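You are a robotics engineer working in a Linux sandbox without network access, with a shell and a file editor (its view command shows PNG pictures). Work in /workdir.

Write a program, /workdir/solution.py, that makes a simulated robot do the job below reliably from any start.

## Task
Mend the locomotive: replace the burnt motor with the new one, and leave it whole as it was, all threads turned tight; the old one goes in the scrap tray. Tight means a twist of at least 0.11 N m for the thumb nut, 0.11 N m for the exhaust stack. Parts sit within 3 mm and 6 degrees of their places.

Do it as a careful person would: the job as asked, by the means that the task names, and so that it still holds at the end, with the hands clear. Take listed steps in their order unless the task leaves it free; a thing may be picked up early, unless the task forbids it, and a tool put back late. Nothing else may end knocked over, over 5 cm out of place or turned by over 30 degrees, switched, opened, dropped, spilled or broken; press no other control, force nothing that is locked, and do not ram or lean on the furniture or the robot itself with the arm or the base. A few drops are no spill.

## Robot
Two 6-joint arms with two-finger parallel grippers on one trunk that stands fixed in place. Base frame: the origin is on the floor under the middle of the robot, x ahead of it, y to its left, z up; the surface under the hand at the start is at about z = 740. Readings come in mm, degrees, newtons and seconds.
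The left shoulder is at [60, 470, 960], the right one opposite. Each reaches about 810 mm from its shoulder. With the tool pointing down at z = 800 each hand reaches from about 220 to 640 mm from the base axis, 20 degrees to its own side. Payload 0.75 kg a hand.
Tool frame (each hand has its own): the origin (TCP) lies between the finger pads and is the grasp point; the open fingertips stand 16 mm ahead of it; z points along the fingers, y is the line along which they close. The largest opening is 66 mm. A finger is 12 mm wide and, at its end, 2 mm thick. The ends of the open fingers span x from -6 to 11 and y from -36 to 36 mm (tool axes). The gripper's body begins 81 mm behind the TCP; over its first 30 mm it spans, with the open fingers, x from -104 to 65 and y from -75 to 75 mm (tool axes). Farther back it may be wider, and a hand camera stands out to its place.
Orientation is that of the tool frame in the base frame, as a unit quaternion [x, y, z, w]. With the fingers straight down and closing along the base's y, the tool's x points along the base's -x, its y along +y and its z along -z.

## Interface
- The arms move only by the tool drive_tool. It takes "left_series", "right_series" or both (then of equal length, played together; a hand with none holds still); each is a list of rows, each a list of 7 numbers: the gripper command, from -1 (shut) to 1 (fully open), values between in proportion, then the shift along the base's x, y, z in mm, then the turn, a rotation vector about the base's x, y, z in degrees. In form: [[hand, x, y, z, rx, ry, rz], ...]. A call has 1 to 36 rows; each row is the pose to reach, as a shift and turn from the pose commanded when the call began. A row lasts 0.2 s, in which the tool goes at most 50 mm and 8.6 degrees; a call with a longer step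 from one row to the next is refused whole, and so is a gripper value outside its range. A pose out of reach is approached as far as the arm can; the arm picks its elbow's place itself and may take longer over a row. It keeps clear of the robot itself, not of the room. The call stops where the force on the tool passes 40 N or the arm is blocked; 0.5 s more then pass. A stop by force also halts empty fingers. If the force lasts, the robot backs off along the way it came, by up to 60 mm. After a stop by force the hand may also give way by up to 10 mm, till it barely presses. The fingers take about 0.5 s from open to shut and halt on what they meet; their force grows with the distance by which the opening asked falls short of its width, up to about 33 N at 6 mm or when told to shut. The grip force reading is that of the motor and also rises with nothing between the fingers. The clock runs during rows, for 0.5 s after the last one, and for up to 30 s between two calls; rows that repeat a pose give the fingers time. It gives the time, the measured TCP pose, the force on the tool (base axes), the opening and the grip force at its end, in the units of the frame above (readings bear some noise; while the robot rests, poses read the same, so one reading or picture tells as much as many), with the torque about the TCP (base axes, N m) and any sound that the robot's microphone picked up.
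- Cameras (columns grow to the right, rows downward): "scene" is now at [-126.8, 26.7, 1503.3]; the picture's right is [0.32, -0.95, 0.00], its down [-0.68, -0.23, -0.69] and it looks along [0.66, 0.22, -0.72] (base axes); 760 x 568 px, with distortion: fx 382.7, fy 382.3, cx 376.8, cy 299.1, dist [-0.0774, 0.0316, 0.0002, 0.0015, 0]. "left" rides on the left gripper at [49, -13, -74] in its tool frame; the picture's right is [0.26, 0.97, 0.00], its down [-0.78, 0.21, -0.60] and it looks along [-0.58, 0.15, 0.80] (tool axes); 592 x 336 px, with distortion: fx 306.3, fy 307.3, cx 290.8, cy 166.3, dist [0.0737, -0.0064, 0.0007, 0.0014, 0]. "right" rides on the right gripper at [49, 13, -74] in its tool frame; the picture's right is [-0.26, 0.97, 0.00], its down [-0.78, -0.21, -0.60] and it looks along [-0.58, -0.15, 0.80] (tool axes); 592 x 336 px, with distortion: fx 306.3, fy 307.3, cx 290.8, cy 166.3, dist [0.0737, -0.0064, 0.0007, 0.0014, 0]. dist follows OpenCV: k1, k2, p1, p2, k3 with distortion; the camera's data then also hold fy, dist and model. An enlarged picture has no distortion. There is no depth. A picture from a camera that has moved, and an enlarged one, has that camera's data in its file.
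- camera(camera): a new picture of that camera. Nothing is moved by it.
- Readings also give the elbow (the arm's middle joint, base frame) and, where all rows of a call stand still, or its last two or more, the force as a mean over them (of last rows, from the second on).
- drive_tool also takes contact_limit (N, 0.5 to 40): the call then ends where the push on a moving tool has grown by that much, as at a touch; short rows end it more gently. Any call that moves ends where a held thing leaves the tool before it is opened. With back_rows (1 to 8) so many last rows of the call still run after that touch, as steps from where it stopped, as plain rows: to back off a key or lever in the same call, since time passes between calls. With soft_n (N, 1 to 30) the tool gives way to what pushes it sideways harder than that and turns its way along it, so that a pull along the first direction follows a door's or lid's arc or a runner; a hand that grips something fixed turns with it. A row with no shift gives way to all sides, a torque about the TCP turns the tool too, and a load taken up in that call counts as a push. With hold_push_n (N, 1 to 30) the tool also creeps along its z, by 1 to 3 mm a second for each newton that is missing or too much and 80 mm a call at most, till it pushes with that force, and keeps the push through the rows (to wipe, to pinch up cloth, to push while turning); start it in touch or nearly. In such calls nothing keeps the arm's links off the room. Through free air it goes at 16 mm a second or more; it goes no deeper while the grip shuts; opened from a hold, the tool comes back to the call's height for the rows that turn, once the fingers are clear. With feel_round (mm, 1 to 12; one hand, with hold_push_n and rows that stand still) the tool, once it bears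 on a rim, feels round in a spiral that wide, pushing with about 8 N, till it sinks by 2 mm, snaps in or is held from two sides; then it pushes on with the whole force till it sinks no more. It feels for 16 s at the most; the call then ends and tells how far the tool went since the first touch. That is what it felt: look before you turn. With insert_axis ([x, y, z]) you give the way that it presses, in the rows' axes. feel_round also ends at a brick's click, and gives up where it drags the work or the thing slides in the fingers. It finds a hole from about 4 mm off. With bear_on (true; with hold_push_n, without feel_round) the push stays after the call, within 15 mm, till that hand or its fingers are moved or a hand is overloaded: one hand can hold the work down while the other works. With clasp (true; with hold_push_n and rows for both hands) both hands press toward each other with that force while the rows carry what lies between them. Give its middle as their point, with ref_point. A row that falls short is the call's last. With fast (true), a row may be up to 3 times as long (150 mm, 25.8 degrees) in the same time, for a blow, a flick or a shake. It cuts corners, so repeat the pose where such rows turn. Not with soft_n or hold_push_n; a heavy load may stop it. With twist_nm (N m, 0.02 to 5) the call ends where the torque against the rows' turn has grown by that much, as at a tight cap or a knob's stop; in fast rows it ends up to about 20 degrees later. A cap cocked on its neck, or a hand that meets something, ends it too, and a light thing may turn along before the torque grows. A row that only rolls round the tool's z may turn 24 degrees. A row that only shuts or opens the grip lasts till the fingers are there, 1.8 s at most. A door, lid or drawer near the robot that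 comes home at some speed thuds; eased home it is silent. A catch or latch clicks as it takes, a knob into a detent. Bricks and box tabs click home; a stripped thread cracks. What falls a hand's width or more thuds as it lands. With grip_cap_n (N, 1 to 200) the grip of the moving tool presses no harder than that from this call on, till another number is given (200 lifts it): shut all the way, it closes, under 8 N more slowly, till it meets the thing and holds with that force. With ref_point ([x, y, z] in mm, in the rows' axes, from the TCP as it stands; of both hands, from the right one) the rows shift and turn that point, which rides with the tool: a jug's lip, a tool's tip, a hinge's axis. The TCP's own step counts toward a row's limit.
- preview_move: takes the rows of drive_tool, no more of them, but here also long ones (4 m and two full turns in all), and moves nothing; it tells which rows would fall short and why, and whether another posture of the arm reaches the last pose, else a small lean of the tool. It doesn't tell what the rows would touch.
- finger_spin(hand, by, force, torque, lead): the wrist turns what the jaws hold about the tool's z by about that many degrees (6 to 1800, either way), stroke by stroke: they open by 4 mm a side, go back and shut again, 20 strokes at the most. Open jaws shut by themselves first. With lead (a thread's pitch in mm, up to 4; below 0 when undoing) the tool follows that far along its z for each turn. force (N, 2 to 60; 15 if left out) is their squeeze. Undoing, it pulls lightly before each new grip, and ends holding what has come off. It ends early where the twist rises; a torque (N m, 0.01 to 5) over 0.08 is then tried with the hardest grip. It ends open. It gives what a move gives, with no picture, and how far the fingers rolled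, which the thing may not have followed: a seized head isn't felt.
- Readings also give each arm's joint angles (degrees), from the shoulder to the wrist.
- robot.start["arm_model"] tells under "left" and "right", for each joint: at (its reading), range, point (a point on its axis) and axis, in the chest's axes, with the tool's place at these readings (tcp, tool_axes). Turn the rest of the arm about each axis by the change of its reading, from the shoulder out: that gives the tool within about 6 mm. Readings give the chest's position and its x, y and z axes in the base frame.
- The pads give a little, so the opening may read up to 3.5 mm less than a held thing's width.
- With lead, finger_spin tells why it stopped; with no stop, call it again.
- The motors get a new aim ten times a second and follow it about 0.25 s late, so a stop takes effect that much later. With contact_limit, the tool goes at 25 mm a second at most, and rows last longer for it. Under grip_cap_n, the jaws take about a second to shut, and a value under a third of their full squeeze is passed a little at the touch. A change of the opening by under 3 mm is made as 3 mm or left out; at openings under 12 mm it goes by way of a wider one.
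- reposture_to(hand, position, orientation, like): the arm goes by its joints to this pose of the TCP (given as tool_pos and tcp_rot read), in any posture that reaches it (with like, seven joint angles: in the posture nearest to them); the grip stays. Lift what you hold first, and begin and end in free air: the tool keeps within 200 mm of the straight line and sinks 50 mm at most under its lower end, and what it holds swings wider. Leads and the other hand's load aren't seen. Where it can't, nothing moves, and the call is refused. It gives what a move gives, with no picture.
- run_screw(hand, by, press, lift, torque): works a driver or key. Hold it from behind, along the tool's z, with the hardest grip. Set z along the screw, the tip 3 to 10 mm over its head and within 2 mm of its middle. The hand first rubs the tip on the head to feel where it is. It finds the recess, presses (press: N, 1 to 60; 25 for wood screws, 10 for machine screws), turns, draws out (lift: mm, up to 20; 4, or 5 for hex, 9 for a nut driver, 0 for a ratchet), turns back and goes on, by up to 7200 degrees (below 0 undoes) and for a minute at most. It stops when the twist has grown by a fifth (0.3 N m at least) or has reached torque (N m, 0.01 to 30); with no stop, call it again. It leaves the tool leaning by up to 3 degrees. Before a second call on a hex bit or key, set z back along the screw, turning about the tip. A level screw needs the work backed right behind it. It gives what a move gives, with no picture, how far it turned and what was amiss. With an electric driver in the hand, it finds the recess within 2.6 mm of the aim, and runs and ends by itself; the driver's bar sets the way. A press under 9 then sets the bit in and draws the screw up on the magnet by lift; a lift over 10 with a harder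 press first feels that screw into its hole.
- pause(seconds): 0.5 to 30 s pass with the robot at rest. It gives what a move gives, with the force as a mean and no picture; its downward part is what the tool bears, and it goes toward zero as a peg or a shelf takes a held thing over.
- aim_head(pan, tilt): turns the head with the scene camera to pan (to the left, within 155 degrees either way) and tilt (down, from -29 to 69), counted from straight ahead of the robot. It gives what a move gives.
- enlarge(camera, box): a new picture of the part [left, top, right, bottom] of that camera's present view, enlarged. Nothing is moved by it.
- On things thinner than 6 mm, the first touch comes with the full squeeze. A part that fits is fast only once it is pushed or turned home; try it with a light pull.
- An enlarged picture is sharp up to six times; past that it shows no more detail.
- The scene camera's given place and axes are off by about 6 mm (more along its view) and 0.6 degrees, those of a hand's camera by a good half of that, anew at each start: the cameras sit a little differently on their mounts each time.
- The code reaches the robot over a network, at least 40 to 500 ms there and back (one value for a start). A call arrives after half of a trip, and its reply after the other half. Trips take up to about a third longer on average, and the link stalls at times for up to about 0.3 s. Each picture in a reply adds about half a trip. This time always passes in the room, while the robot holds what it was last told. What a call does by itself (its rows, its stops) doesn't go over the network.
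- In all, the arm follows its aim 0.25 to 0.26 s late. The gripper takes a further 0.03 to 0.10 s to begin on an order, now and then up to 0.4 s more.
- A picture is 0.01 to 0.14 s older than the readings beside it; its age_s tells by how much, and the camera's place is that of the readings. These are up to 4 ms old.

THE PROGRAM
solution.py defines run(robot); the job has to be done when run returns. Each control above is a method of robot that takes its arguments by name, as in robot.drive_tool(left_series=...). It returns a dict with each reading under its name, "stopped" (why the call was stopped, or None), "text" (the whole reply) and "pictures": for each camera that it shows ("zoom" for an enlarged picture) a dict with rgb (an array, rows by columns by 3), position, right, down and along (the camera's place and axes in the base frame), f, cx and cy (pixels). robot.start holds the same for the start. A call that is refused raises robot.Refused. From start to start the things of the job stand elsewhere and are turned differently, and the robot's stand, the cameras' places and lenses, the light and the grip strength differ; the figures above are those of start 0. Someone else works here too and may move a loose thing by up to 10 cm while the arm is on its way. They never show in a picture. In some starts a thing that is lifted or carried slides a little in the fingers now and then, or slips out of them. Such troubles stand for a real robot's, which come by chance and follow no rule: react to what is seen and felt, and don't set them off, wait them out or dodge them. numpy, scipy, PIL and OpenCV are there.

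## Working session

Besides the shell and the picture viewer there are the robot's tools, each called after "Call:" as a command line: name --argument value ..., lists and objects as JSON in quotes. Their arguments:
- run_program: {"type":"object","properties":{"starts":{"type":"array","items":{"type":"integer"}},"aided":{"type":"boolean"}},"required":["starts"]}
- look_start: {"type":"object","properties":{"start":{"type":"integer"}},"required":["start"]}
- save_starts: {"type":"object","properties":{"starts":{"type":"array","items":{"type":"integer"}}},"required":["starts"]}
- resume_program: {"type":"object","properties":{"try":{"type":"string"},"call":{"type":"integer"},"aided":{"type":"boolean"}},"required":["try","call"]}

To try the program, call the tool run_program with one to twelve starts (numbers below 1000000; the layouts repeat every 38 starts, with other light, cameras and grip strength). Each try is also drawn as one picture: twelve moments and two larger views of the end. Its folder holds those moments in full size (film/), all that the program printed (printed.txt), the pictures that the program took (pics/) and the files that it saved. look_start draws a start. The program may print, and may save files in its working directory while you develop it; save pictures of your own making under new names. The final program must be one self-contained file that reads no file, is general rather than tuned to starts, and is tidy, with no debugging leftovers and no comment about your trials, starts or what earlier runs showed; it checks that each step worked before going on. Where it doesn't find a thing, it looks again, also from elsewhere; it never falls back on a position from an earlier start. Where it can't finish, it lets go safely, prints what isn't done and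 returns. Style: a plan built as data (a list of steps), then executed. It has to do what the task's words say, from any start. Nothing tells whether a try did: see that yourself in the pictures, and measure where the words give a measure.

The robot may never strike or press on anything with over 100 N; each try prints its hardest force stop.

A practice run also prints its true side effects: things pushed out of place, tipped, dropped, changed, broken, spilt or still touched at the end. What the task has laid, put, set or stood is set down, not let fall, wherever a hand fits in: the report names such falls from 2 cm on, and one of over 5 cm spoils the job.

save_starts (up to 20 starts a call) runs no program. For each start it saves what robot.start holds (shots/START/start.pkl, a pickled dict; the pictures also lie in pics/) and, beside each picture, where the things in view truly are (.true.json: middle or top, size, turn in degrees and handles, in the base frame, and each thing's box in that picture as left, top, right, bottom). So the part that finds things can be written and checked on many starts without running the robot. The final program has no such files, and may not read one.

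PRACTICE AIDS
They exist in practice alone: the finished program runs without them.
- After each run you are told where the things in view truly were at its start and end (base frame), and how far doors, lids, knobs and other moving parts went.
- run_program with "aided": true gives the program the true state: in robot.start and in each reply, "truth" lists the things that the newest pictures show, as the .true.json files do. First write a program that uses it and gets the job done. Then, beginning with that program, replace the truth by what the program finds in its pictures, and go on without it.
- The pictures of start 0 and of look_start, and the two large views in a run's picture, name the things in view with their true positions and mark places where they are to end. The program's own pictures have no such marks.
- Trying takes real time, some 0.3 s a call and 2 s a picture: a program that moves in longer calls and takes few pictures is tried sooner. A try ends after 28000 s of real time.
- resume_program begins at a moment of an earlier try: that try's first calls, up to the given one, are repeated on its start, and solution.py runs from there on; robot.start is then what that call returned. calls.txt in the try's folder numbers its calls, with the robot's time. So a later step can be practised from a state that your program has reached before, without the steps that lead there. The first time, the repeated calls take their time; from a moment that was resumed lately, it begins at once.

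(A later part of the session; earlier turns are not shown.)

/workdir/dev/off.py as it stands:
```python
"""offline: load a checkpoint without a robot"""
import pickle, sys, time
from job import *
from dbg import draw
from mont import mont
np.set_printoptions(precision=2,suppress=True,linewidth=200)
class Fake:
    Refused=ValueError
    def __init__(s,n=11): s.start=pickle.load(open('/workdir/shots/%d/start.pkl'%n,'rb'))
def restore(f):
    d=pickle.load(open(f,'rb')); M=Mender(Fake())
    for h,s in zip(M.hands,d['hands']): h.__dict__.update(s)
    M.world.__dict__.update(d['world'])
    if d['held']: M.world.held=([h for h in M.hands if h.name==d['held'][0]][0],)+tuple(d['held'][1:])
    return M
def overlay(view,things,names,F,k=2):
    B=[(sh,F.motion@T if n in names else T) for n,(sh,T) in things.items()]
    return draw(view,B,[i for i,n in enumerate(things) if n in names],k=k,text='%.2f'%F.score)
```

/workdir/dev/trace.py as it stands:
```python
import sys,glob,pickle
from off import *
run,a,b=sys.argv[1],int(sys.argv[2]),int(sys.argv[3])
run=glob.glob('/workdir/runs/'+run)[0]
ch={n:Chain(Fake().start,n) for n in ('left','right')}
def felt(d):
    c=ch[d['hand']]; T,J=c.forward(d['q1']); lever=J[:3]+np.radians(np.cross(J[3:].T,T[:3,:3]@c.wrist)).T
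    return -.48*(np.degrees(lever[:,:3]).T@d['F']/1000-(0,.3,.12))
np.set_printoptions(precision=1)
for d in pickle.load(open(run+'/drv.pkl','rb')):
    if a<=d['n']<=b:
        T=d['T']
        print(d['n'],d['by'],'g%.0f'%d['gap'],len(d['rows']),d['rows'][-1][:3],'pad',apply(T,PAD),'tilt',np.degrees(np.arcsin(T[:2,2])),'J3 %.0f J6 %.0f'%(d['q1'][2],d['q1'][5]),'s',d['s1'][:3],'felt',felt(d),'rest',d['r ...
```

```bash
cd /workdir && sed -n '/STEP 8/,$p' runs/042_start0/out.txt | cut -c1-200 | grep -v "^  File\|^$" | head -150
```

```text
STEP 8 put_on new motor
   plan new motor left pitch 0 J6 [-12, -13] stretch [395, 538] to [  0. -14. 779.] lean [ 0. -0.] [0. 0.]
   405 sight_loose/sight new motor x [-2.  -0.5 -1.  -0.2  0.  -0.3] s0.72 n142
   407 sight_loose/sight new motor x [-0.3  0.1 -0.  -0.1  0.   0.1] s0.70 n145
   416 shut gap 22.6 pad [ -3.1 254.2 784.2] tilt [-0.5 -0.1]
   viewpoint [-65.   0.]
   423 take_bearings/sight_loco loco x [-0.5 -0.6  0.9 -0.3  0.5 -0. ] s0.60 n702
   423 sight_held/sight new motor x [ 0.7 -0.1  0.9 -0.2  0.1  0.2] s0.52 n186
   425 take_bearings/sight_loco loco x [ 0.   0.9 -0.8 -0.1  0.   0.1] s0.67 n433
   425 sight_held/sight new motor x [-0.   0.1 -0.1  0.  -0.2  0.4] s0.54 n186
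   426 g/sight_over_place loco x [ 0.  -0.1 -0.   0.   0.   0. ] s0.55 n2039
   426 sight_over_place/sight new motor x [ 0.1 -0.1  0.   0.1  0.   0. ] s0.47 n79
   426 hangs at [  2.6   2.4  44.4   0.2  -0.1 -59.3]
   428 take_bearings/sight_loco loco x [-0.2 -0.2  0.2 -0.1 -0.1 -0. ] s0.65 n507
   428 sight_held/sight new motor x [-0.  -0.  -0.  -0.5 -0.1  0.1] s0.58 n184
   429 g/sight_over_place loco x [ 0.  -0.1 -0.   0.   0.   0. ] s0.53 n1989
   429 sight_over_place/sight new motor x [ 0.4  0.4  0.4  0.  -0.   0. ] s0.41 n68
   429 hangs at [ -2.   -1.8  27.2  -0.5  -0.7 -59.9]
   431 take_bearings/sight_loco loco x [ 0.1  0.   0.  -0.1 -0.  -0. ] s0.66 n488
   431 sight_held/sight new motor x [ 0.1 -0.3 -0.7 -0.3  0.3  0.1] s0.58 n185
   432 g/sight_over_place loco x [ 0.  -0.1 -0.   0.   0.   0. ] s0.53 n1993
   432 sight_over_place/sight new motor x [ 0.  0.  0.  0.  0. -0.] s0.37 n78
   432 hangs at [  0.9   0.6  23.8  -0.2   0.4 -59.9]
   437 ease x5 miss [-0.3 -0.2  1.1]
   443 plumb x6 miss [-0.3 -0.5  0.3]
   444 press (4, 1.2) {} foot [  0.8 -15.1 779. ] F [0.5, -0.5, 7.0] | 
   450 check_fitted/confirm new motor x [ 0.2 -0.2 -0.   0.  -0.  -0.1] s0.80 n116
   at [  0. -14. 779.] | true new motor [  0. -14. 801.] y-66 t0
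== saved s8 call 453 t 752.0 real 846
STEP 9 put_on ballast
   plan ballast left pitch 0 J6 [-70, -43] stretch [498, 539] to [  0. -14. 824.] lean [ 0. -0.] [0. 0.]
   457 sight_loose/sight ballast x [-1.3 -0.2 -2.2  0.   0.  -0.3] s0.47 n132
   463 shut gap 29.6 pad [ 94.8 203.5 758.9] tilt [-0.1 -0.1]
   viewpoint [-65.  65.]
   470 take_bearings/sight_loco loco x [-0.5 -0.6 -0.   0.3  0.  -0. ] s0.54 n356
   470 sight_held/sight ballast x [ 0.7 -0.2  1.5 -0.6 -0.7 -0.2] s0.51 n195
   472 take_bearings/sight_loco loco x [ 0.8 -0.2  0.2  0.  -0.   0. ] s0.63 n135
   472 sight_held/sight ballast x [-0.2  0.1  0.6  0.1  0.5 -0. ] s0.48 n198
   473 g/sight_over_place loco x [-0.  -0.1 -0.   0.   0.   0. ] s0.55 n2085
   473 sight_over_place/sight ballast x [ 0.2 -0.3 -0.4  0.2 -0.1 -0.6] s0.60 n171
   473 hangs at [ -2.2  -0.8  39.9   0.8  -0.9 179.4]
   475 take_bearings/sight_loco loco x [ 0.1 -0.1 -0.   0.   0.   0. ] s0.70 n158
   475 sight_held/sight ballast x [-0.1  0.4  0.3 -0.2  0.2  0.2] s0.54 n198
   476 g/sight_over_place loco x [ 0.  -0.1 -0.   0.   0.   0. ] s0.53 n1992
   476 sight_over_place/sight ballast x [-0.3 -0.2 -0.5 -0.1 -0.  -0.4] s0.50 n128
   476 hangs at [   1.2    3.6   28.9    0.4    0.5 -179.5]
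   478 take_bearings/sight_loco loco x [-0.1  0.  -0.1  0.1  0.1 -0. ] s0.66 n144
   478 sight_held/sight ballast x [-0.   0.1  0.6 -0.2  0.5 -0. ] s0.51 n196
   479 g/sight_over_place loco x [-0.  -0.1 -0.   0.   0.  -0. ] s0.54 n2068
   479 sight_over_place/sight ballast x [-0.  -0.6 -0.5  0.1  0.1 -0.4] s0.61 n133
   479 hangs at [   0.9   -0.5   34.7   -0.9   -0.4 -180. ]
   484 ease x5 miss [ 0.2  0.1 -0.9]
   492 plumb x8 miss [-0.5  0.3 -0.1]
   493 press (4, 1.2) {} foot [  0.4 -14.4 824.1] F [1.6, -2.4, 8.0] | 
   499 check_fitted/confirm ballast x [-0.  -0.1 -0.  -0.  -0.  -0.5] s0.54 n174
   at [  0. -14. 824.] | true ballast weight [  0. -13. 829.] y-91 t0
== saved s9 call 502 t 815.6 real 920
STEP 10 screw_on front nut
   screwing front nut left lean 1.0 stretch 562
   screwing front nut left lean 1.0 stretch 562
   506 sight_loose/sight front nut x [ 0.6 -1.1  0.3  0.   0.  -0. ] s0.64 n78
   508 sight_loose/sight front nut x [-0.   0.3 -0.1  0.   0.  -0. ] s0.64 n78
   513 ease x5 miss [-0.   0.1 -1.4]
   518 shut gap 18.3 pad [ -91.5 -138.6  761.7] tilt [ 0.  -0.9]
   viewpoint [0. 0.]
   526 take_bearings/sight_loco loco x [-0.2 -0.7  0.  -0.1 -0.5 -0. ] s0.68 n315
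   526 sight_held/sight front nut x [-0.2  0.6 -0.1 -0.  -0.   0. ] s0.51 n75
   528 take_bearings/sight_loco loco x [-0.2 -0.1  0.2  0.  -0.1  0. ] s0.65 n355
   528 sight_held/sight front nut x [-0.1  0.1 -0.2 -0.  -0.   0. ] s0.53 n76
   529 g/sight_over_place loco x [ 0.  -0.1 -0.   0.   0.   0. ] s0.52 n1981
   529 sight_over_place/sight front nut x [ 0.8 -0.8  0.6 -0.  -0.   0. ] s0.37 n11
   529 hangs at [ 1.4 -1.  31.3  0.  -0.1 -0.1]
   531 take_bearings/sight_loco loco x [-0.   0.1 -0.1  0.  -0.   0. ] s0.68 n351
   531 sight_held/sight front nut x [-0.   0.1 -0.  -0.   0.   0. ] s0.51 n76
   532 g/sight_over_place loco x [ 0.  -0.1 -0.   0.   0.   0. ] s0.53 n1964
   532 sight_over_place/sight front nut x [ 0.5 -0.7  0.4 -0.  -0.  -0. ] s0.29 n10
   532 hangs at [-1.   1.2 19.1  0.3  0.3 -0.1]
   535 ease x3 miss [ 0.   0.  -1.5]
   538 plumb x3 miss [-0.2  0.1  0.9]
   539 press (4, 1.2) {} foot [  0.2 -47.  837. ] F [-1.6, 1.6, 7.4] | 
   540 rolled to -150 gap 17.7 pad [  2.4 -47.1 846.1] tilt [-0.2  0.7] M 0.13
   544 ease x3 miss [ 0.5 -0.9 -0.6]
   548 rolled to -152 gap 18.3 pad [ -0.9 -45.7 845. ] tilt [-0.7  0.8] M 0.14
   553 ease x3 miss [ 0.6 -0.   1.5]
   555 rolled to -152 gap 18.6 pad [  0.2 -45.9 847.2] tilt [-1.1  1.7] M 0.09
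   561 rolled to -153 gap 18.8 pad [  0.8 -46.4 845.9] tilt [-0.7  1.7] M 0.11
   567 rolled to -153 gap 17.7 pad [  0.2 -46.1 844.5] tilt [-0.7  1.6] M 0.13
   572 rolled to -152 gap 17.7 pad [  0.2 -46.2 843.8] tilt [-0.9  1.9] M 0.09
   578 rolled to -152 gap 17.7 pad [  0.4 -46.2 845.1] tilt [-1.   2.2] M 0.13
   STOP 584 drive_tool stopped in row 6 (left hand): the torque grew by the amount asked; the commanded pose is now the measured one
   584 rolled to 61 gap 18.0 pad [  1.3 -46.2 844.9] tilt [0.4 2.1] M -0.09
   590 ease x4 miss [ 0.1 -0.1  0.6]
   592 rolled to 151 gap 17.7 pad [  0.3 -46.3 846. ] tilt [-0.2  4.7] M 0.42
   600 survey/follow_loco loco x [ 0.3 -0.6 -0.   0.   0.   0. ] s0.51 n2768
   at [  0. -46. 834.] | true thumb nut [  0. -46. 840.] y80 t0
== saved s10 call 600 t 989.3 real 1093
STEP 11 screw_on rear nut
   screwing rear nut left lean 1.0 stretch 517
   screwing rear nut left lean 1.0 stretch 517
   604 sight_loose/sight rear nut x [ 1.  -0.6  0.1  0.   0.   0. ] s0.64 n75
   611 shut gap 18.6 pad [-134.7 -165.1  761.1] tilt [ 0.8 -2.1]
   viewpoint [65.  0.]
   618 take_bearings/sight_loco loco x [ 0.1  0.2 -0.1 -0.2  0.3  0.3] s0.50 n520
   618 sight_held/sight rear nut x [-0.5  0.5  0.5 -0.   0.  -0. ] s0.36 n87
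   620 take_bearings/sight_loco loco x [-1.   0.3 -0.1 -0.1 -0.6 -0.2] s0.58 n322
   620 sight_held/sight rear nut x [ 0.2 -0.2  0.2  0.   0.  -0. ] s0.42 n88
   621 g/sight_over_place loco x [ 0.1 -0.1 -0.   0.   0.   0. ] s0.49 n2097
   621 sight_over_place/sight rear nut x [-0.  -0.1 -0.1 -0.  -0.   0. ] s0.13 n8
   621 hangs at [-1.  -2.6 32.2 -0.3  0.6  0.3]
   623 take_bearings/sight_loco loco x [-0.4 -0.  -0.   0.  -0.2 -0.1] s0.59 n329
   623 sight_held/sight rear nut x [ 0.1 -0.1  0.2  0.   0.  -0. ] s0.43 n89
   624 g/sight_over_place loco x [ 0.1 -0.1 -0.   0.   0.   0. ] s0.49 n2083
   624 sight_over_place/sight rear nut x [-0.3  0.3 -0.2  0.   0.  -0. ] s0.12 n9
   624 hangs at [-0.7  0.  21.7  0.1  0.3 -0.3]
   630 ease x6 miss [ 0.3 -0.3 -2.5]
   633 plumb x3 miss [ 0.2 -0.5  1.1]
   634 press (4, 1.2) {} foot [  1.2  17.1 837.2] F [-7.9, 5.2, 9.9] | 
   635 rolled to -152 gap 17.7 pad [  3.1  17.6 844.9] tilt [-1.5  2.3] M 0.10
   642 rolled to -152 gap 17.7 pad [ -0.8  19.  844.2] tilt [-2.5  3.2] M 0.09
   646 rolled to -152 gap 17.7 pad [ -0.4  18.7 844.7] tilt [-2.5  3. ] M 0.04
   651 rolled to -152 gap 17.7 pad [  1.   18.1 845.6] tilt [-2.5  3. ] M 0.07
   658 ease x5 miss [ 0.1 -0.5  0.2]
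   660 rolled to -152 gap 17.7 pad [  0.8  18.  845. ] tilt [-2.7  3. ] M 0.09
   665 rolled to -152 gap 17.7 pad [  1.5  18.  844.3] tilt [-2.7  3. ] M 0.07
   STOP 669 drive_tool stopped in row 18 (left hand): the torque grew by the amount asked; the commanded pose is now the measured one
   669 rolled to -136 gap 17.7 pad [  0.2  18.  845. ] tilt [-3.1  2.7] M -0.23
   674 ease x3 miss [ 0.   0.4 -0.7]
   676 rolled to 150 gap 18.8 pad [  0.2  18.8 844.4] tilt [-3.7  3. ] M 0.26
   677 rolled to 146 gap 18.8 pad [  0.5  19.1 844.1] tilt [-3.6  3.1] M 0.24
   678 rolled to 142 gap 18.6 pad [  0.5  19.2 844.2] tilt [-3.5  3.1] M 0.23
   679 rolled to 134 gap 18.0 pad [  0.4  19.7 844.5] tilt [-3.6  3.4] M 0.09
   at [  0.  18. 834.] | true thumb nut [  0.  18. 840.] y152 t0
== saved s11 call 687 t 1145.9 real 1247
STEP 12 put_on bonnet
   plan bonnet left pitch 0 J6 [147, 137] stretch [386, 544] to [  0.  -28.1 794. ] lean [0.1 0. ] [0. 0.]
   691 sight_loose/sight bonnet x [-0.  -1.   1.  -0.1  0.1 -0. ] s0.82 n167
   700 shut gap 51.0 pad [-149.4   44.1  794.6] tilt [ 0.2 -0.3]
   viewpoint [-65. -65.]
   707 take_bearings/sight_loco loco x [ 1.5 -0.2  1.2 -0.   0.3 -0.2] s0.56 n199
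   707 sight_held/sight bonnet x [-0.7 -0.8  0.7  0.1  0.4  0. ] s0.73 n277
   709 take_bearings/sight_loco loco x [0. 0. 0. 0. 0. 0.] s0.00 n0
   709 sight_held/sight bonnet x [ 0.  -0.7  0.1  0.1 -0.4 -0. ] s0.74 n276
   710 g/sight_over_place loco x [ 0.  -0.1 -0.   0.   0.   0. ] s0.49 n2081
   710 sight_over_place/sight bonnet x [ 1.6  0.2 -0.6  0.1 -0.   0.1] s0.60 n622
   710 hangs at [ 4.2  2.4 89.   0.1 -0.3 -0.3]
   712 take_bearings/sight_loco loco x [0. 0. 0. 0. 0. 0.] s0.00 n0
   712 sight_held/sight bonnet x [-0.5 -0.1 -0.5 -0.  -0.  -0.1] s0.74 n272
   713 g/sight_over_place loco x [ 0.1 -0.1 -0.   0.   0.   0. ] s0.50 n1973
   713 sight_over_place/sight bonnet x [ 1.4  0.1 -0.8  0.1  0.   0.1] s0.61 n639
   713 hangs at [-4.1 -2.  89.   0.   0.3 -0.3]
```

```bash
cd /workdir/dev && python trace.py 042_start0 764 790 | cut -c1-220
```

```text
765 move g15 1 [-1.5  0.4  1.1] pad [  0.3 -85.4 887.5] tilt [ 0.6 -0.5] J3 36 J6 154 s [-0.1 -0.9 -0.5] felt [ 0.  -0.9  0.1] rest [0.1 0.6] 
768 steer g15 2 [-0.7 -1.2 -5.7] pad [  0.4 -86.  883.3] tilt [ 0.7 -0.7] J3 37 J6 154 s [ 0.1 -0.7  0.5] felt [-0.  -0.8  0.1] rest [ 0.1 -0.1] miss [ 0.6 -1.   0.5]
769 steer g15 1 [0.7 1.9 1.4] pad [ -0.1 -85.7 882.2] tilt [ 0.6 -0.6] J3 38 J6 154 s [-0.1 -0.9  0.5] felt [-0.  -0.8  0.1] rest [ 0.1 -0.1] miss [ 0.1 -0.6 -0.6]
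770 steer g15 1 [1.2 1.8 0.5] pad [ -0.5 -85.2 882.6] tilt [ 0.6 -0.5] J3 38 J6 154 s [-0.3 -0.9  0.5] felt [-0.3 -1.2 -0.2] rest [ 0.1 -0.2] miss [-0.4 -0.2 -0.2]
771 steer g15 1 [0.2 0.4 0.2] pad [ -0.3 -85.2 882.9] tilt [ 0.6 -0.5] J3 38 J6 154 s [-0.3 -0.9  0.5] felt [ 0.1 -1.1 -0.1] rest [ 0.1 -0.1] miss [-0.1 -0.1  0.1]
772 steer g15 1 [ 0.2  0.  -3.2] pad [ -0.9 -84.2 880.2] tilt [ 0.5 -0.5] J3 39 J6 154 s [-0.3 -0.9  0.5] felt [-0.1 -0.9  0.2] rest [ 0.1 -0.2] miss [-0.8  0.8  0.2]
773 steer g15 2 [-0.5 -1.5 -6.4] pad [ -0.3 -85.2 879.4] tilt [ 0.8 -0.8] J3 39 J6 154 s [-0.2 -0.9  0.5] felt [-0.   0.1  0.6] rest [0.1 0.2] miss [-0.1 -0.2  2.3]
774 steer g15 2 [ 1.   0.8 -5.8] pad [ -0.1 -86.1 878.9] tilt [ 1.1 -1.3] J3 40 J6 154 s [-0.3 -0.9  0.5] felt [-0.2  0.9  0.9] rest [0.1 0.8] miss [ 0.2 -1.2  4.7]
775 g g15 6 [0. 0. 0.] pad [  0.3 -86.5 878.8] tilt [ 1.2 -1.4] J3 41 J6 154 s [-0.3 -0.8  0.5] felt [-0.2  1.2  1. ] rest [0.1 0.6] 
776 g g15 6 [0. 0. 0.] pad [  1.5 -87.8 869.9] tilt [ 1.7 -2.3] J3 43 J6 154 s [-0.   0.8  0.5] felt [0.  0.6 0.3] rest [0.  0.5] 
777 roll g15 18 [ 0.6 -1.8 11.2] pad [  2.1 -86.5 873.9] tilt [ 1.8 -1. ] J3 41 J6 -151 s [-0.3 -0.9  0.5] felt [-0.1 -0.4  0.2] rest [1.1 0.4] 
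778 g g42 1 [0. 0. 0.] pad [  3.3 -87.2 874. ] tilt [ 2.1 -1.2] J3 41 J6 -152 s [-0.2 -0.5  0.3] felt [ 0.2 -0.5 -0.1] rest [1.3 0.2] 
779 steer g42 2 [-6.5 -2.7 -2.6] pad [ -0.6 -88.7 868.7] tilt [ 2.1 -1.1] J3 42 J6 -151 s [ 0.3 -0.9  0.5] felt [ 0.3 -1.1  0.1] rest [1.3 0.6] miss [-0.6 -2.6  0.4]
780 steer g42 3 [ 5.7  6.7 -0.5] pad [  2.  -85.4 868.7] tilt [ 2.2 -1.1] J3 43 J6 -152 s [-0.3 -0.8  0.5] felt [ 0.  -0.8  0. ] rest [1.3 0.7] miss [2.  0.7 0.4]
781 steer g42 3 [-6.8 -4.6 -0.4] pad [ -0.2 -85.7 868.2] tilt [ 2.2 -1.2] J3 44 J6 -152 s [ 0.3 -0.8  0.5] felt [ 0.  -1.   0.2] rest [1.3 0.4] miss [-0.2  0.4 -0.1]
782 roll g42 13 [ 5.2  3.1 -6. ] pad [  7.5 -80.4 869. ] tilt [ 2.6 -2.1] J3 45 J6 152 s [ 0.3  0.7 -0.5] felt [0.3 0.1 0.6] rest [0.3 1.1] 
783 steer g42 3 [-8.3 -6.5  1.7] pad [  1.5 -85.1 869.4] tilt [ 2.9 -2. ] J3 46 J6 153 s [ 0.3  0.5 -0.5] felt [ 0.4 -0.3  0.5] rest [0.4 1.5] miss [1.5 1.  1.1]
784 steer g42 1 [-1.7 -0.5  1.5] pad [ -8.  -93.1 869.4] tilt [ 2.7 -2.2] J3 46 J6 154 s [-0.3  0.2 -0.2] felt [-0.1 -0.4  0.1] rest [0.1 1.5] miss [-8. -7.  1.]
785 g g42 1 [0. 0. 0.] pad [ -8.4 -93.3 869.4] tilt [ 2.7 -2.2] J3 46 J6 154 s [-0.3  0.2 -0.3] felt [ 0.2 -0.5  0.1] rest [0.1 1.5] 
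786 move g42 5 [-0.9  1.3 44.8] pad [-10.3 -90.4 913.1] tilt [ 1.9 -1.4] J3 38 J6 154 s [-0.3  0.7 -0.5] felt [-0.  -0.8 -1.1] rest [0.1 0.5] 
787 move g42 4 [-22.1  28.6 120.1] pad [ -29.9  -66.2 1043.5] tilt [ 2.7 -2.4] J3 16 J6 154 s [-0.3  0.1  0.5] felt [0.  0.8 0.3] rest [0.1 1.7] 
788 move g42 15 [-82.5 450.1   4.1] pad [-122.3  385.9 1055. ] tilt [-2.9 -1.2] J3 107 J6 -5 s [-0.3 -0.5  0.5] felt [ 0.  -0.5  0.2] rest [-0.6 -1.1] 
```

```bash
cd /workdir; ls; ls dev; wc -l dev/vis.py dev/parts.py dev/arm.py dev/world.py dev/job.py; cat dev/arm.py
```

```text
dev
pics
runs
shots
solution.py
start0
__pycache__
arm.py
arm_old.py
arm_v1.py
arm_v2.py
ba.py
build.py
crop.py
dbg.py
ex.py
fing_ba.py
harness.py
in_ba.py
job.py
job_v1.py
job_v2.py
kin.py
lib0.py
loco_ba.py
model.py
model2.py
mont.py
off.py
par.pkl
par2.pkl
parts.py
shots.py
sol_harness.py
t_find.py
t_plan.py
trace.py
vis.py
world.py
world_v1.py
world_v2.py
  312 dev/vis.py
  140 dev/parts.py
  310 dev/arm.py
  310 dev/world.py
  537 dev/job.py
 1609 total
from vis import *


# ---------------------------------------------------------------- arms

JOINTS = [0, 1, 3, 4, 5, 6]
CREEP = np.array([0.04, 0.04, 0.12, 0.4, 0.45, 0.04])      # share of its play that a joint makes up in one call
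ERROR_SPREAD = np.array([0.7, 0.7, 0.7, 2.0, 1.6, 3.5, 8.0, 8.0, 4.0])
OPEN_GAP = 66.0
MISHAPS = ("force on the tool", "left the tool", "blocked")
PAD = np.array([3.5, 0.0, 10.0])                            # the point of the tool between the middles of the pads


class Trouble(Exception):
    """A step did not go as it should."""


def downward(yaw=0.0, lean=(0, 0, 0)):
    """The tool pointing down, turned by yaw about the vertical and then leant by a rotation vector."""
    return rot(lean) @ rot((0, 0, yaw)) @ np.diag([-1.0, 1.0, -1.0])


def raised(T, height):
    return pose((0, 0, height)) @ T


class Chain:
    """The joints of one arm, from the robot's own model."""

    def __init__(self, start, name):
        model = start["arm_model"][name]
        chest = pose(start["chest position"], np.array(start["chest axes"]).T)
        self.zero = np.array(model["at"])[JOINTS]
        self.limits = np.array(model["range"])[JOINTS].T
        self.points = apply(chest, np.array(model["point"])[JOINTS])
        axes = np.array(model["axis"])[JOINTS] @ chest[:3, :3].T
        self.axes = axes / np.linalg.norm(axes, axis=1, keepdims=True)
        self.tool = chest @ pose(model["tcp"], Rotation.from_matrix(np.array(model["tool_axes"]).T).as_matrix())
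        self.wrist = apply(inv(self.tool), self.points[4])
        self.length = np.linalg.norm(self.points[2] - self.points[1]) + np.linalg.norm(self.points[4] - self.points[2])

    def forward(self, q):
        """The tool's pose, and its shift and turn for one degree of each joint."""
        T, axes, points = np.eye(4), [], []
        for axis, point, angle in zip(self.axes, self.points, q - self.zero):
            axes.append(T[:3, :3] @ axis)
            points.append(apply(T, point))
            T = T @ twist(np.r_[0, 0, 0, axis * angle], point)
        T = T @ self.tool
        axes = np.array(axes)
        return T, np.vstack([np.radians(np.cross(axes, T[:3, 3] - points)).T, axes.T])

    def stretch(self, T):
        """How far the wrist is from the shoulder with the tool at T."""
        return np.linalg.norm(apply(T, self.wrist) - self.points[1])

    def within_reach(self, T):
        """T, drawn toward the shoulder as far as the arm's length asks."""
        arm = apply(T, self.wrist) - self.points[1]
        return pose(arm * min(0, (self.length - 1.5) / np.linalg.norm(arm) - 1)) @ T

    def inverse(self, T, q):
        """The joint angles near q for this pose."""
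        if self.stretch(T) < self.length - 0.2:
            for _ in range(40):
                now, J = self.forward(q)
                step = np.linalg.solve(J.T @ J + 1e-3 * np.eye(6), J.T @ offset(now, T))
                q = q + step * min(1, 12 / (np.abs(step).max() + 1e-9))
                q[2] = max(q[2], 14.0)
                if np.abs(step).max() < 2e-3:
                    return q
        raise Trouble("a pose is out of reach")


class Hand:
    """One arm. Its poses are true poses in the work frame; what its camera sees of the work keeps them true."""

    def __init__(self, robot, name):
        self.robot, self.name = robot, name
        self.side = 1 if name == "left" else -1
        self.chain = Chain(robot.start, name)
        self.frame = np.eye(4)              # the work frame in the base frame
        axes = np.array([[0.2555, 0.9668, 0.0005], [-0.7757, 0.205, -0.5968], [-0.577, 0.1524, 0.8024]])
        axes *= np.outer((self.side, 1, 1), (1, self.side, 1))
        self.stated_mount = self.mount = pose((49, -13 * self.side, -74.2), Rotation.from_matrix(axes.T).as_matrix())
        self.error = np.zeros(9)            # joint offsets, then a shift
        self.doubt = np.diag(ERROR_SPREAD ** 2)
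        self.slack = np.zeros(6)            # where each command lies within its joint's play
        self.grip = 1.0
        self.stopped = self.last_view = None
        self.q = np.array(robot.start[name + "_joint angles"])[JOINTS]
        self.aim = self.read(robot.start)   # the commanded orientation

    def read(self, reply):
        """Take in the readings; returns the tool's orientation as read."""
        reading = pose(reply[self.name + "_tool_pos"], Rotation.from_quat(reply[self.name + "_tcp_rot"]).as_matrix())
        q = np.array(reply[self.name + "_joint angles"])[JOINTS]
        T, J = self.chain.forward(q)
        weighted = J.T * [4, 4, 4, 1, 1, 1]
        q = q + np.linalg.solve(weighted @ J + np.eye(6), weighted @ offset(T, reading))
        travel = min(np.linalg.norm((q - self.q)[:5]) + 0.2 * abs(q[5] - self.q[5]), 40)
        self.doubt = self.doubt + np.diag(np.r_[[0.001] * 6, [0.03] * 3] * travel)
        self.q = self.last_read = q
        self.gap = reply[self.name + "_finger_gap"]
        self.torque = -reading[:3, 2] @ reply[self.name + "_moment"]          # against a roll that tightens
        return reading[:3, :3]

    def view(self):
        """A picture of the hand's camera."""
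        view = self.last_view = View(self.robot.camera(camera=self.name)["pictures"][self.name])
        self.q = self.chain.inverse(view.pose @ inv(self.stated_mount), self.q)
        view.pose = self.pose @ self.mount
        return view

    def pose_at(self, q):
        return inv(self.frame) @ pose(self.error[6:]) @ self.chain.forward(q + self.error[:6])[0]

    @property
    def pose(self):
        return self.pose_at(self.q)

    @property
    def holds(self):
        return self.grip == -1 and self.gap > 8

    @property
    def rolled(self):
        """How far the last joint has turned the tool about its z."""
        return -self.side * self.q[5]

    @property
    def shoulder(self):
        return apply(inv(self.frame), self.chain.points[1] + self.error[6:])

    def stretch(self, T):
        return np.linalg.norm(apply(T, self.chain.wrist) - self.shoulder)

    def joints_for(self, T):
        """The joint readings for a pose, drawn in to the arm's reach."""
        T = self.chain.within_reach(pose(-self.error[6:]) @ self.frame @ T)
        q = self.chain.inverse(T, self.q + self.error[:6]) - self.error[:6]
        q[5] = (q[5] + 180) % 360 - 180
        if (q < self.chain.limits[0] + 2).any() or (q > self.chain.limits[1] - 2).any():
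            raise Trouble("a pose is past a joint's limit")
        return q

    def sensitivity(self):
        """How the tool's shift and turn depend on the errors."""
        return np.kron(np.eye(2), self.frame[:3, :3].T) @ np.c_[self.chain.forward(self.q + self.error[:6])[1], np.eye(6)[:, :3]]

    def pose_doubt(self):
        """The covariance of the tool's shift and turn."""
        H = self.sensitivity()
        return H @ self.doubt @ H.T

    def learn(self, T, info):
        """Take in that the tool is seen at T; info weighs the shift and turn about the TCP."""
        noise = np.linalg.inv(info + 1e-4 * np.eye(6)) + np.diag([0.1] * 3 + [0.05] * 3) ** 2
        H = self.sensitivity()
        gain = self.doubt @ H.T @ np.linalg.inv(H @ self.doubt @ H.T + noise)
        goal = twist(H @ gain @ offset(self.pose, T), self.pose[:3, 3]) @ self.pose
        for aim in (T, goal):
            self.error += gain @ offset(self.pose, aim)
        self.doubt = self.doubt - gain @ H @ self.doubt

    def friction(self, q):
        """For each joint: its command less its reading without friction, and how far friction holds it back (degrees)."""
        reach = 0.306 * math.sin(math.radians(q[1] + 11.2)) + 0.3 * math.sin(math.radians(q[1] + q[2]))
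        return np.array([0, -0.15 - 2.05 * reach, -0.55, 0, 0, 0]), np.array([0.33, 0.2 + 1.2 * reach, 0.55, 0.2, 0.24, 0.32])

    def command(self):
        """The joint angles that are commanded now, and the part of them that the model of friction does not explain."""
        q = self.q + self.friction(self.q)[0] + self.slack
        T, J = self.chain.forward(q)
        rest = np.r_[0, 0, 0, np.linalg.solve(J[3:, 3:], rotvec(self.aim @ T[:3, :3].T))]
        return q + rest, rest

    def restate(self):
        """Command the present pose outright, so that the commanded orientation is known exactly."""
        T = self.chain.forward(self.q + self.friction(self.q)[0])[0]
        self.read(self.robot.reposture_to(hand=self.name, position=T[:3, 3].tolist(), like=np.insert(self.q, 2, 0).tolist(),
                                          orientation=Rotation.from_matrix(T[:3, :3]).as_quat().tolist()))
        self.aim, self.slack = T[:3, :3], np.zeros(6)

    def drive(self, rows, slack, **options):
        """Run the rows, and note where the commands now lie in their play; slack is where they would if no joint had moved."""
        before = self.last_read
        reply = self.robot.drive_tool(**{self.name + "_series": [[self.grip, *map(float, row)] for row in rows]}, **options)
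        orientation = self.read(reply)
        self.aim = rot(rows[-1][3:]) @ self.aim
        went = self.q - before
        sag, play = self.friction(self.q)
        edge = play * (1 - CREEP)
        sliding = (np.abs(went) > CREEP * play + 0.1) & (went * (slack - went) > -0.1 * np.abs(went))
        self.slack = np.where(sliding, np.sign(went) * edge, np.clip(slack - went, -edge, edge))
        why = reply["stopped"] or ""
        if "now the measured" in why:
            self.aim, self.slack = orientation, np.clip(-sag, -edge, edge)
        if any(mishap in why for mishap in MISHAPS):
            raise Trouble(why)
        if self.grip == -1 and not self.holds:
            raise Trouble("the fingers hold nothing")
        return reply

    def follow(self, path, keep=1.0, **options):
        """Drive along joint readings; returns how many of them one call took.

        A joint that is to move gets its play on top; one that is to stay keeps the given share of its slack.
        """
        at, slack, run, rows, count = self.q, self.slack, np.zeros(6), [], 0
        command, rest = self.command()
        origin = last = self.chain.forward(command)[0]
        for q in path:
            sag, play = self.friction(q)
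            lead = np.where(np.abs(q - at) > 0.1, np.sign(q - at) * play * (1 - CREEP), np.clip(keep * slack + q - at, -play, play))
            T = self.chain.forward(q + sag + lead + rest)[0]
            step = offset(last, T)
            parts = math.ceil(max(np.linalg.norm(step[:3]) / 49, np.linalg.norm(step[3:]) / (25.6 if options.get("fast") else 8.55), 1e-9))
            if len(rows) + parts > 36:
                break
            rows += [offset(origin, twist(step * (k + 1) / parts, last[:3, 3]) @ last) for k in range(parts)]
            run = np.where(run * (q - at) > 0, run, 0) + q - at         # how far each joint has gone since it turned round
            at, slack, last, count = q, lead, T, count + 1
        self.stopped = self.drive(rows, at - self.q + slack, **options)["stopped"]
        if not self.stopped:
            short = at - self.q
            self.slack = np.where((run - short) * np.sign(run) > 0.3, slack, 0.5 * (slack + np.clip(slack + short, -play, play)))
        return count

    def line(self, q, T, step=35.0, turn=7.0):
        """Joint readings along the straight way from q to T; the last joint turns the way round that its range allows."""
        goal = self.joints_for(T)
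        start, end = (self.chain.forward(np.r_[joints[:5], 0])[0] for joints in (q, goal))
        way, first, roll = offset(start, end), q[5], goal[5] - q[5]
        swing = np.linalg.norm(way[3:] + (0, 0, self.side * roll))
        count = math.ceil(max(np.linalg.norm(way[:3]) / step, swing / turn, abs(roll) / 12, 1e-9))
        q, path = np.r_[q[:5], 0], []
        for share in np.arange(1, count + 1) / count:
            q = self.chain.inverse(self.chain.within_reach(twist(way * share, start[:3, 3]) @ start), q)
            path.append(np.r_[q[:5], q[5] + first + share * roll])
        return path

    def move(self, T, step=35.0):
        """Go straight to T, by at most `step` in each row."""
        path = self.line(self.q, T, step)
        while path:
            path = path[self.follow(path):]

    def steer(self, goal, point, depth=0.4):
        """One short shift that takes a point of the tool to the goal in spite of friction; depth weighs a miss in height.

        The arm takes turns only in coarse steps, so fine work is done with shifts alone.
        """
        T, J = self.chain.forward(self.q)
        lever = J[:3] + np.radians(np.cross(J[3:].T, T[:3, :3] @ point)).T
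        changes = np.linalg.inv(J)[:, :3]
        way = self.frame[:3, :3] @ (goal - apply(self.pose, point))
        play = self.friction(self.q)[1]
        grid = np.stack(np.meshgrid(*[np.linspace(-1, 1, 11)] * 3), -1).reshape(-1, 3) * (0.5, 1, 1) @ (changes @ np.linalg.inv(changes[:3])).T
        best, bend = changes @ way, 0
        for span in (1.8, 1.0, 0.3, 0.08, 0.02):
            slack = self.slack + best + grid * span
            went = slack - (1 - CREEP) * np.clip(slack, -play, play)
            miss = (went @ lever.T + bend - way) * (1, 1, depth)
            taken_up = slack - went - self.slack
            k = np.argmin((miss ** 2).sum(1) + (taken_up[:, :3] ** 2) @ (0.15, 0.15, 0.3))
            best = best + grid[k] * span
            bend = apply(self.chain.forward(self.q + went[k])[0], point) - apply(T, point) - lever @ went[k]
        command = self.command()[0]
        shift = offset(self.chain.forward(command)[0], self.chain.forward(command + best)[0]) * (1, 1, 1, 0, 0, 0)
        count = min(36, math.ceil(np.linalg.norm(shift) / 4 + 1e-9))
        self.drive([shift * (k + 1) / count for k in range(count)], self.slack + best)

    def ease(self, goal, point, within=0.4, depth=0.25, tries=6):
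        """Steer till a point of the tool is that near the goal."""
        for tried in range(tries):
            miss = apply(self.pose, point) - goal
            if np.linalg.norm(miss * (1, 1, depth)) < within:
                return
            if np.linalg.norm(miss * (1, 1, 0.3)) > (6 if tried else 12):
                raise Trouble("the hand is held off its aim")
            self.steer(goal, point, depth)

    def plumb(self, goal, point, step=5.0):
        """Take a point of the tool straight up or down to the goal, or till it is held up."""
        height = apply(self.pose, point)[2] - goal[2]
        for rest in np.linspace(height, 0, math.ceil(abs(height) / step) + 1)[1:]:
            self.steer(goal + (0, 0, rest), point, 0.6)
            if apply(self.pose, point)[2] > goal[2] + rest + 4:
                return

    def press(self, force, seconds=2.0, **options):
        """Sink till the tool bears down with this force."""
        return self.drive([np.zeros(6)] * round(seconds / 0.2), self.slack, hold_push_n=force, insert_axis=[0, 0, -1], **options)

    def lower_till_touch(self):
        rows = [[self.grip, 0, 0, -5.0 * k, 0, 0, 0] for k in range(1, 37)]
        self.read(self.robot.drive_tool(**{self.name + "_series": rows}, contact_limit=10))

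    def roll(self, centre, angle, step, **options):
        """Turn the tool about the line from the wrist to the centre, which leaves the big joints at rest."""
        T = self.pose
        axis = centre - apply(T, self.chain.wrist)
        turns = np.linspace(0, angle, math.ceil(abs(angle) / step) + 1)[1:, None] * axis / np.linalg.norm(axis)
        path = [np.r_[self.q[:3], self.joints_for(twist(np.r_[0, 0, 0, turn], centre) @ T)[3:]] for turn in turns]
        self.follow(path, 0.5, fast=True, **options)

    def set_gap(self, gap):
        self.grip = float(np.clip(2 * gap / OPEN_GAP - 1, -1, 1))
        self.drive([np.zeros(6)], self.slack)
```

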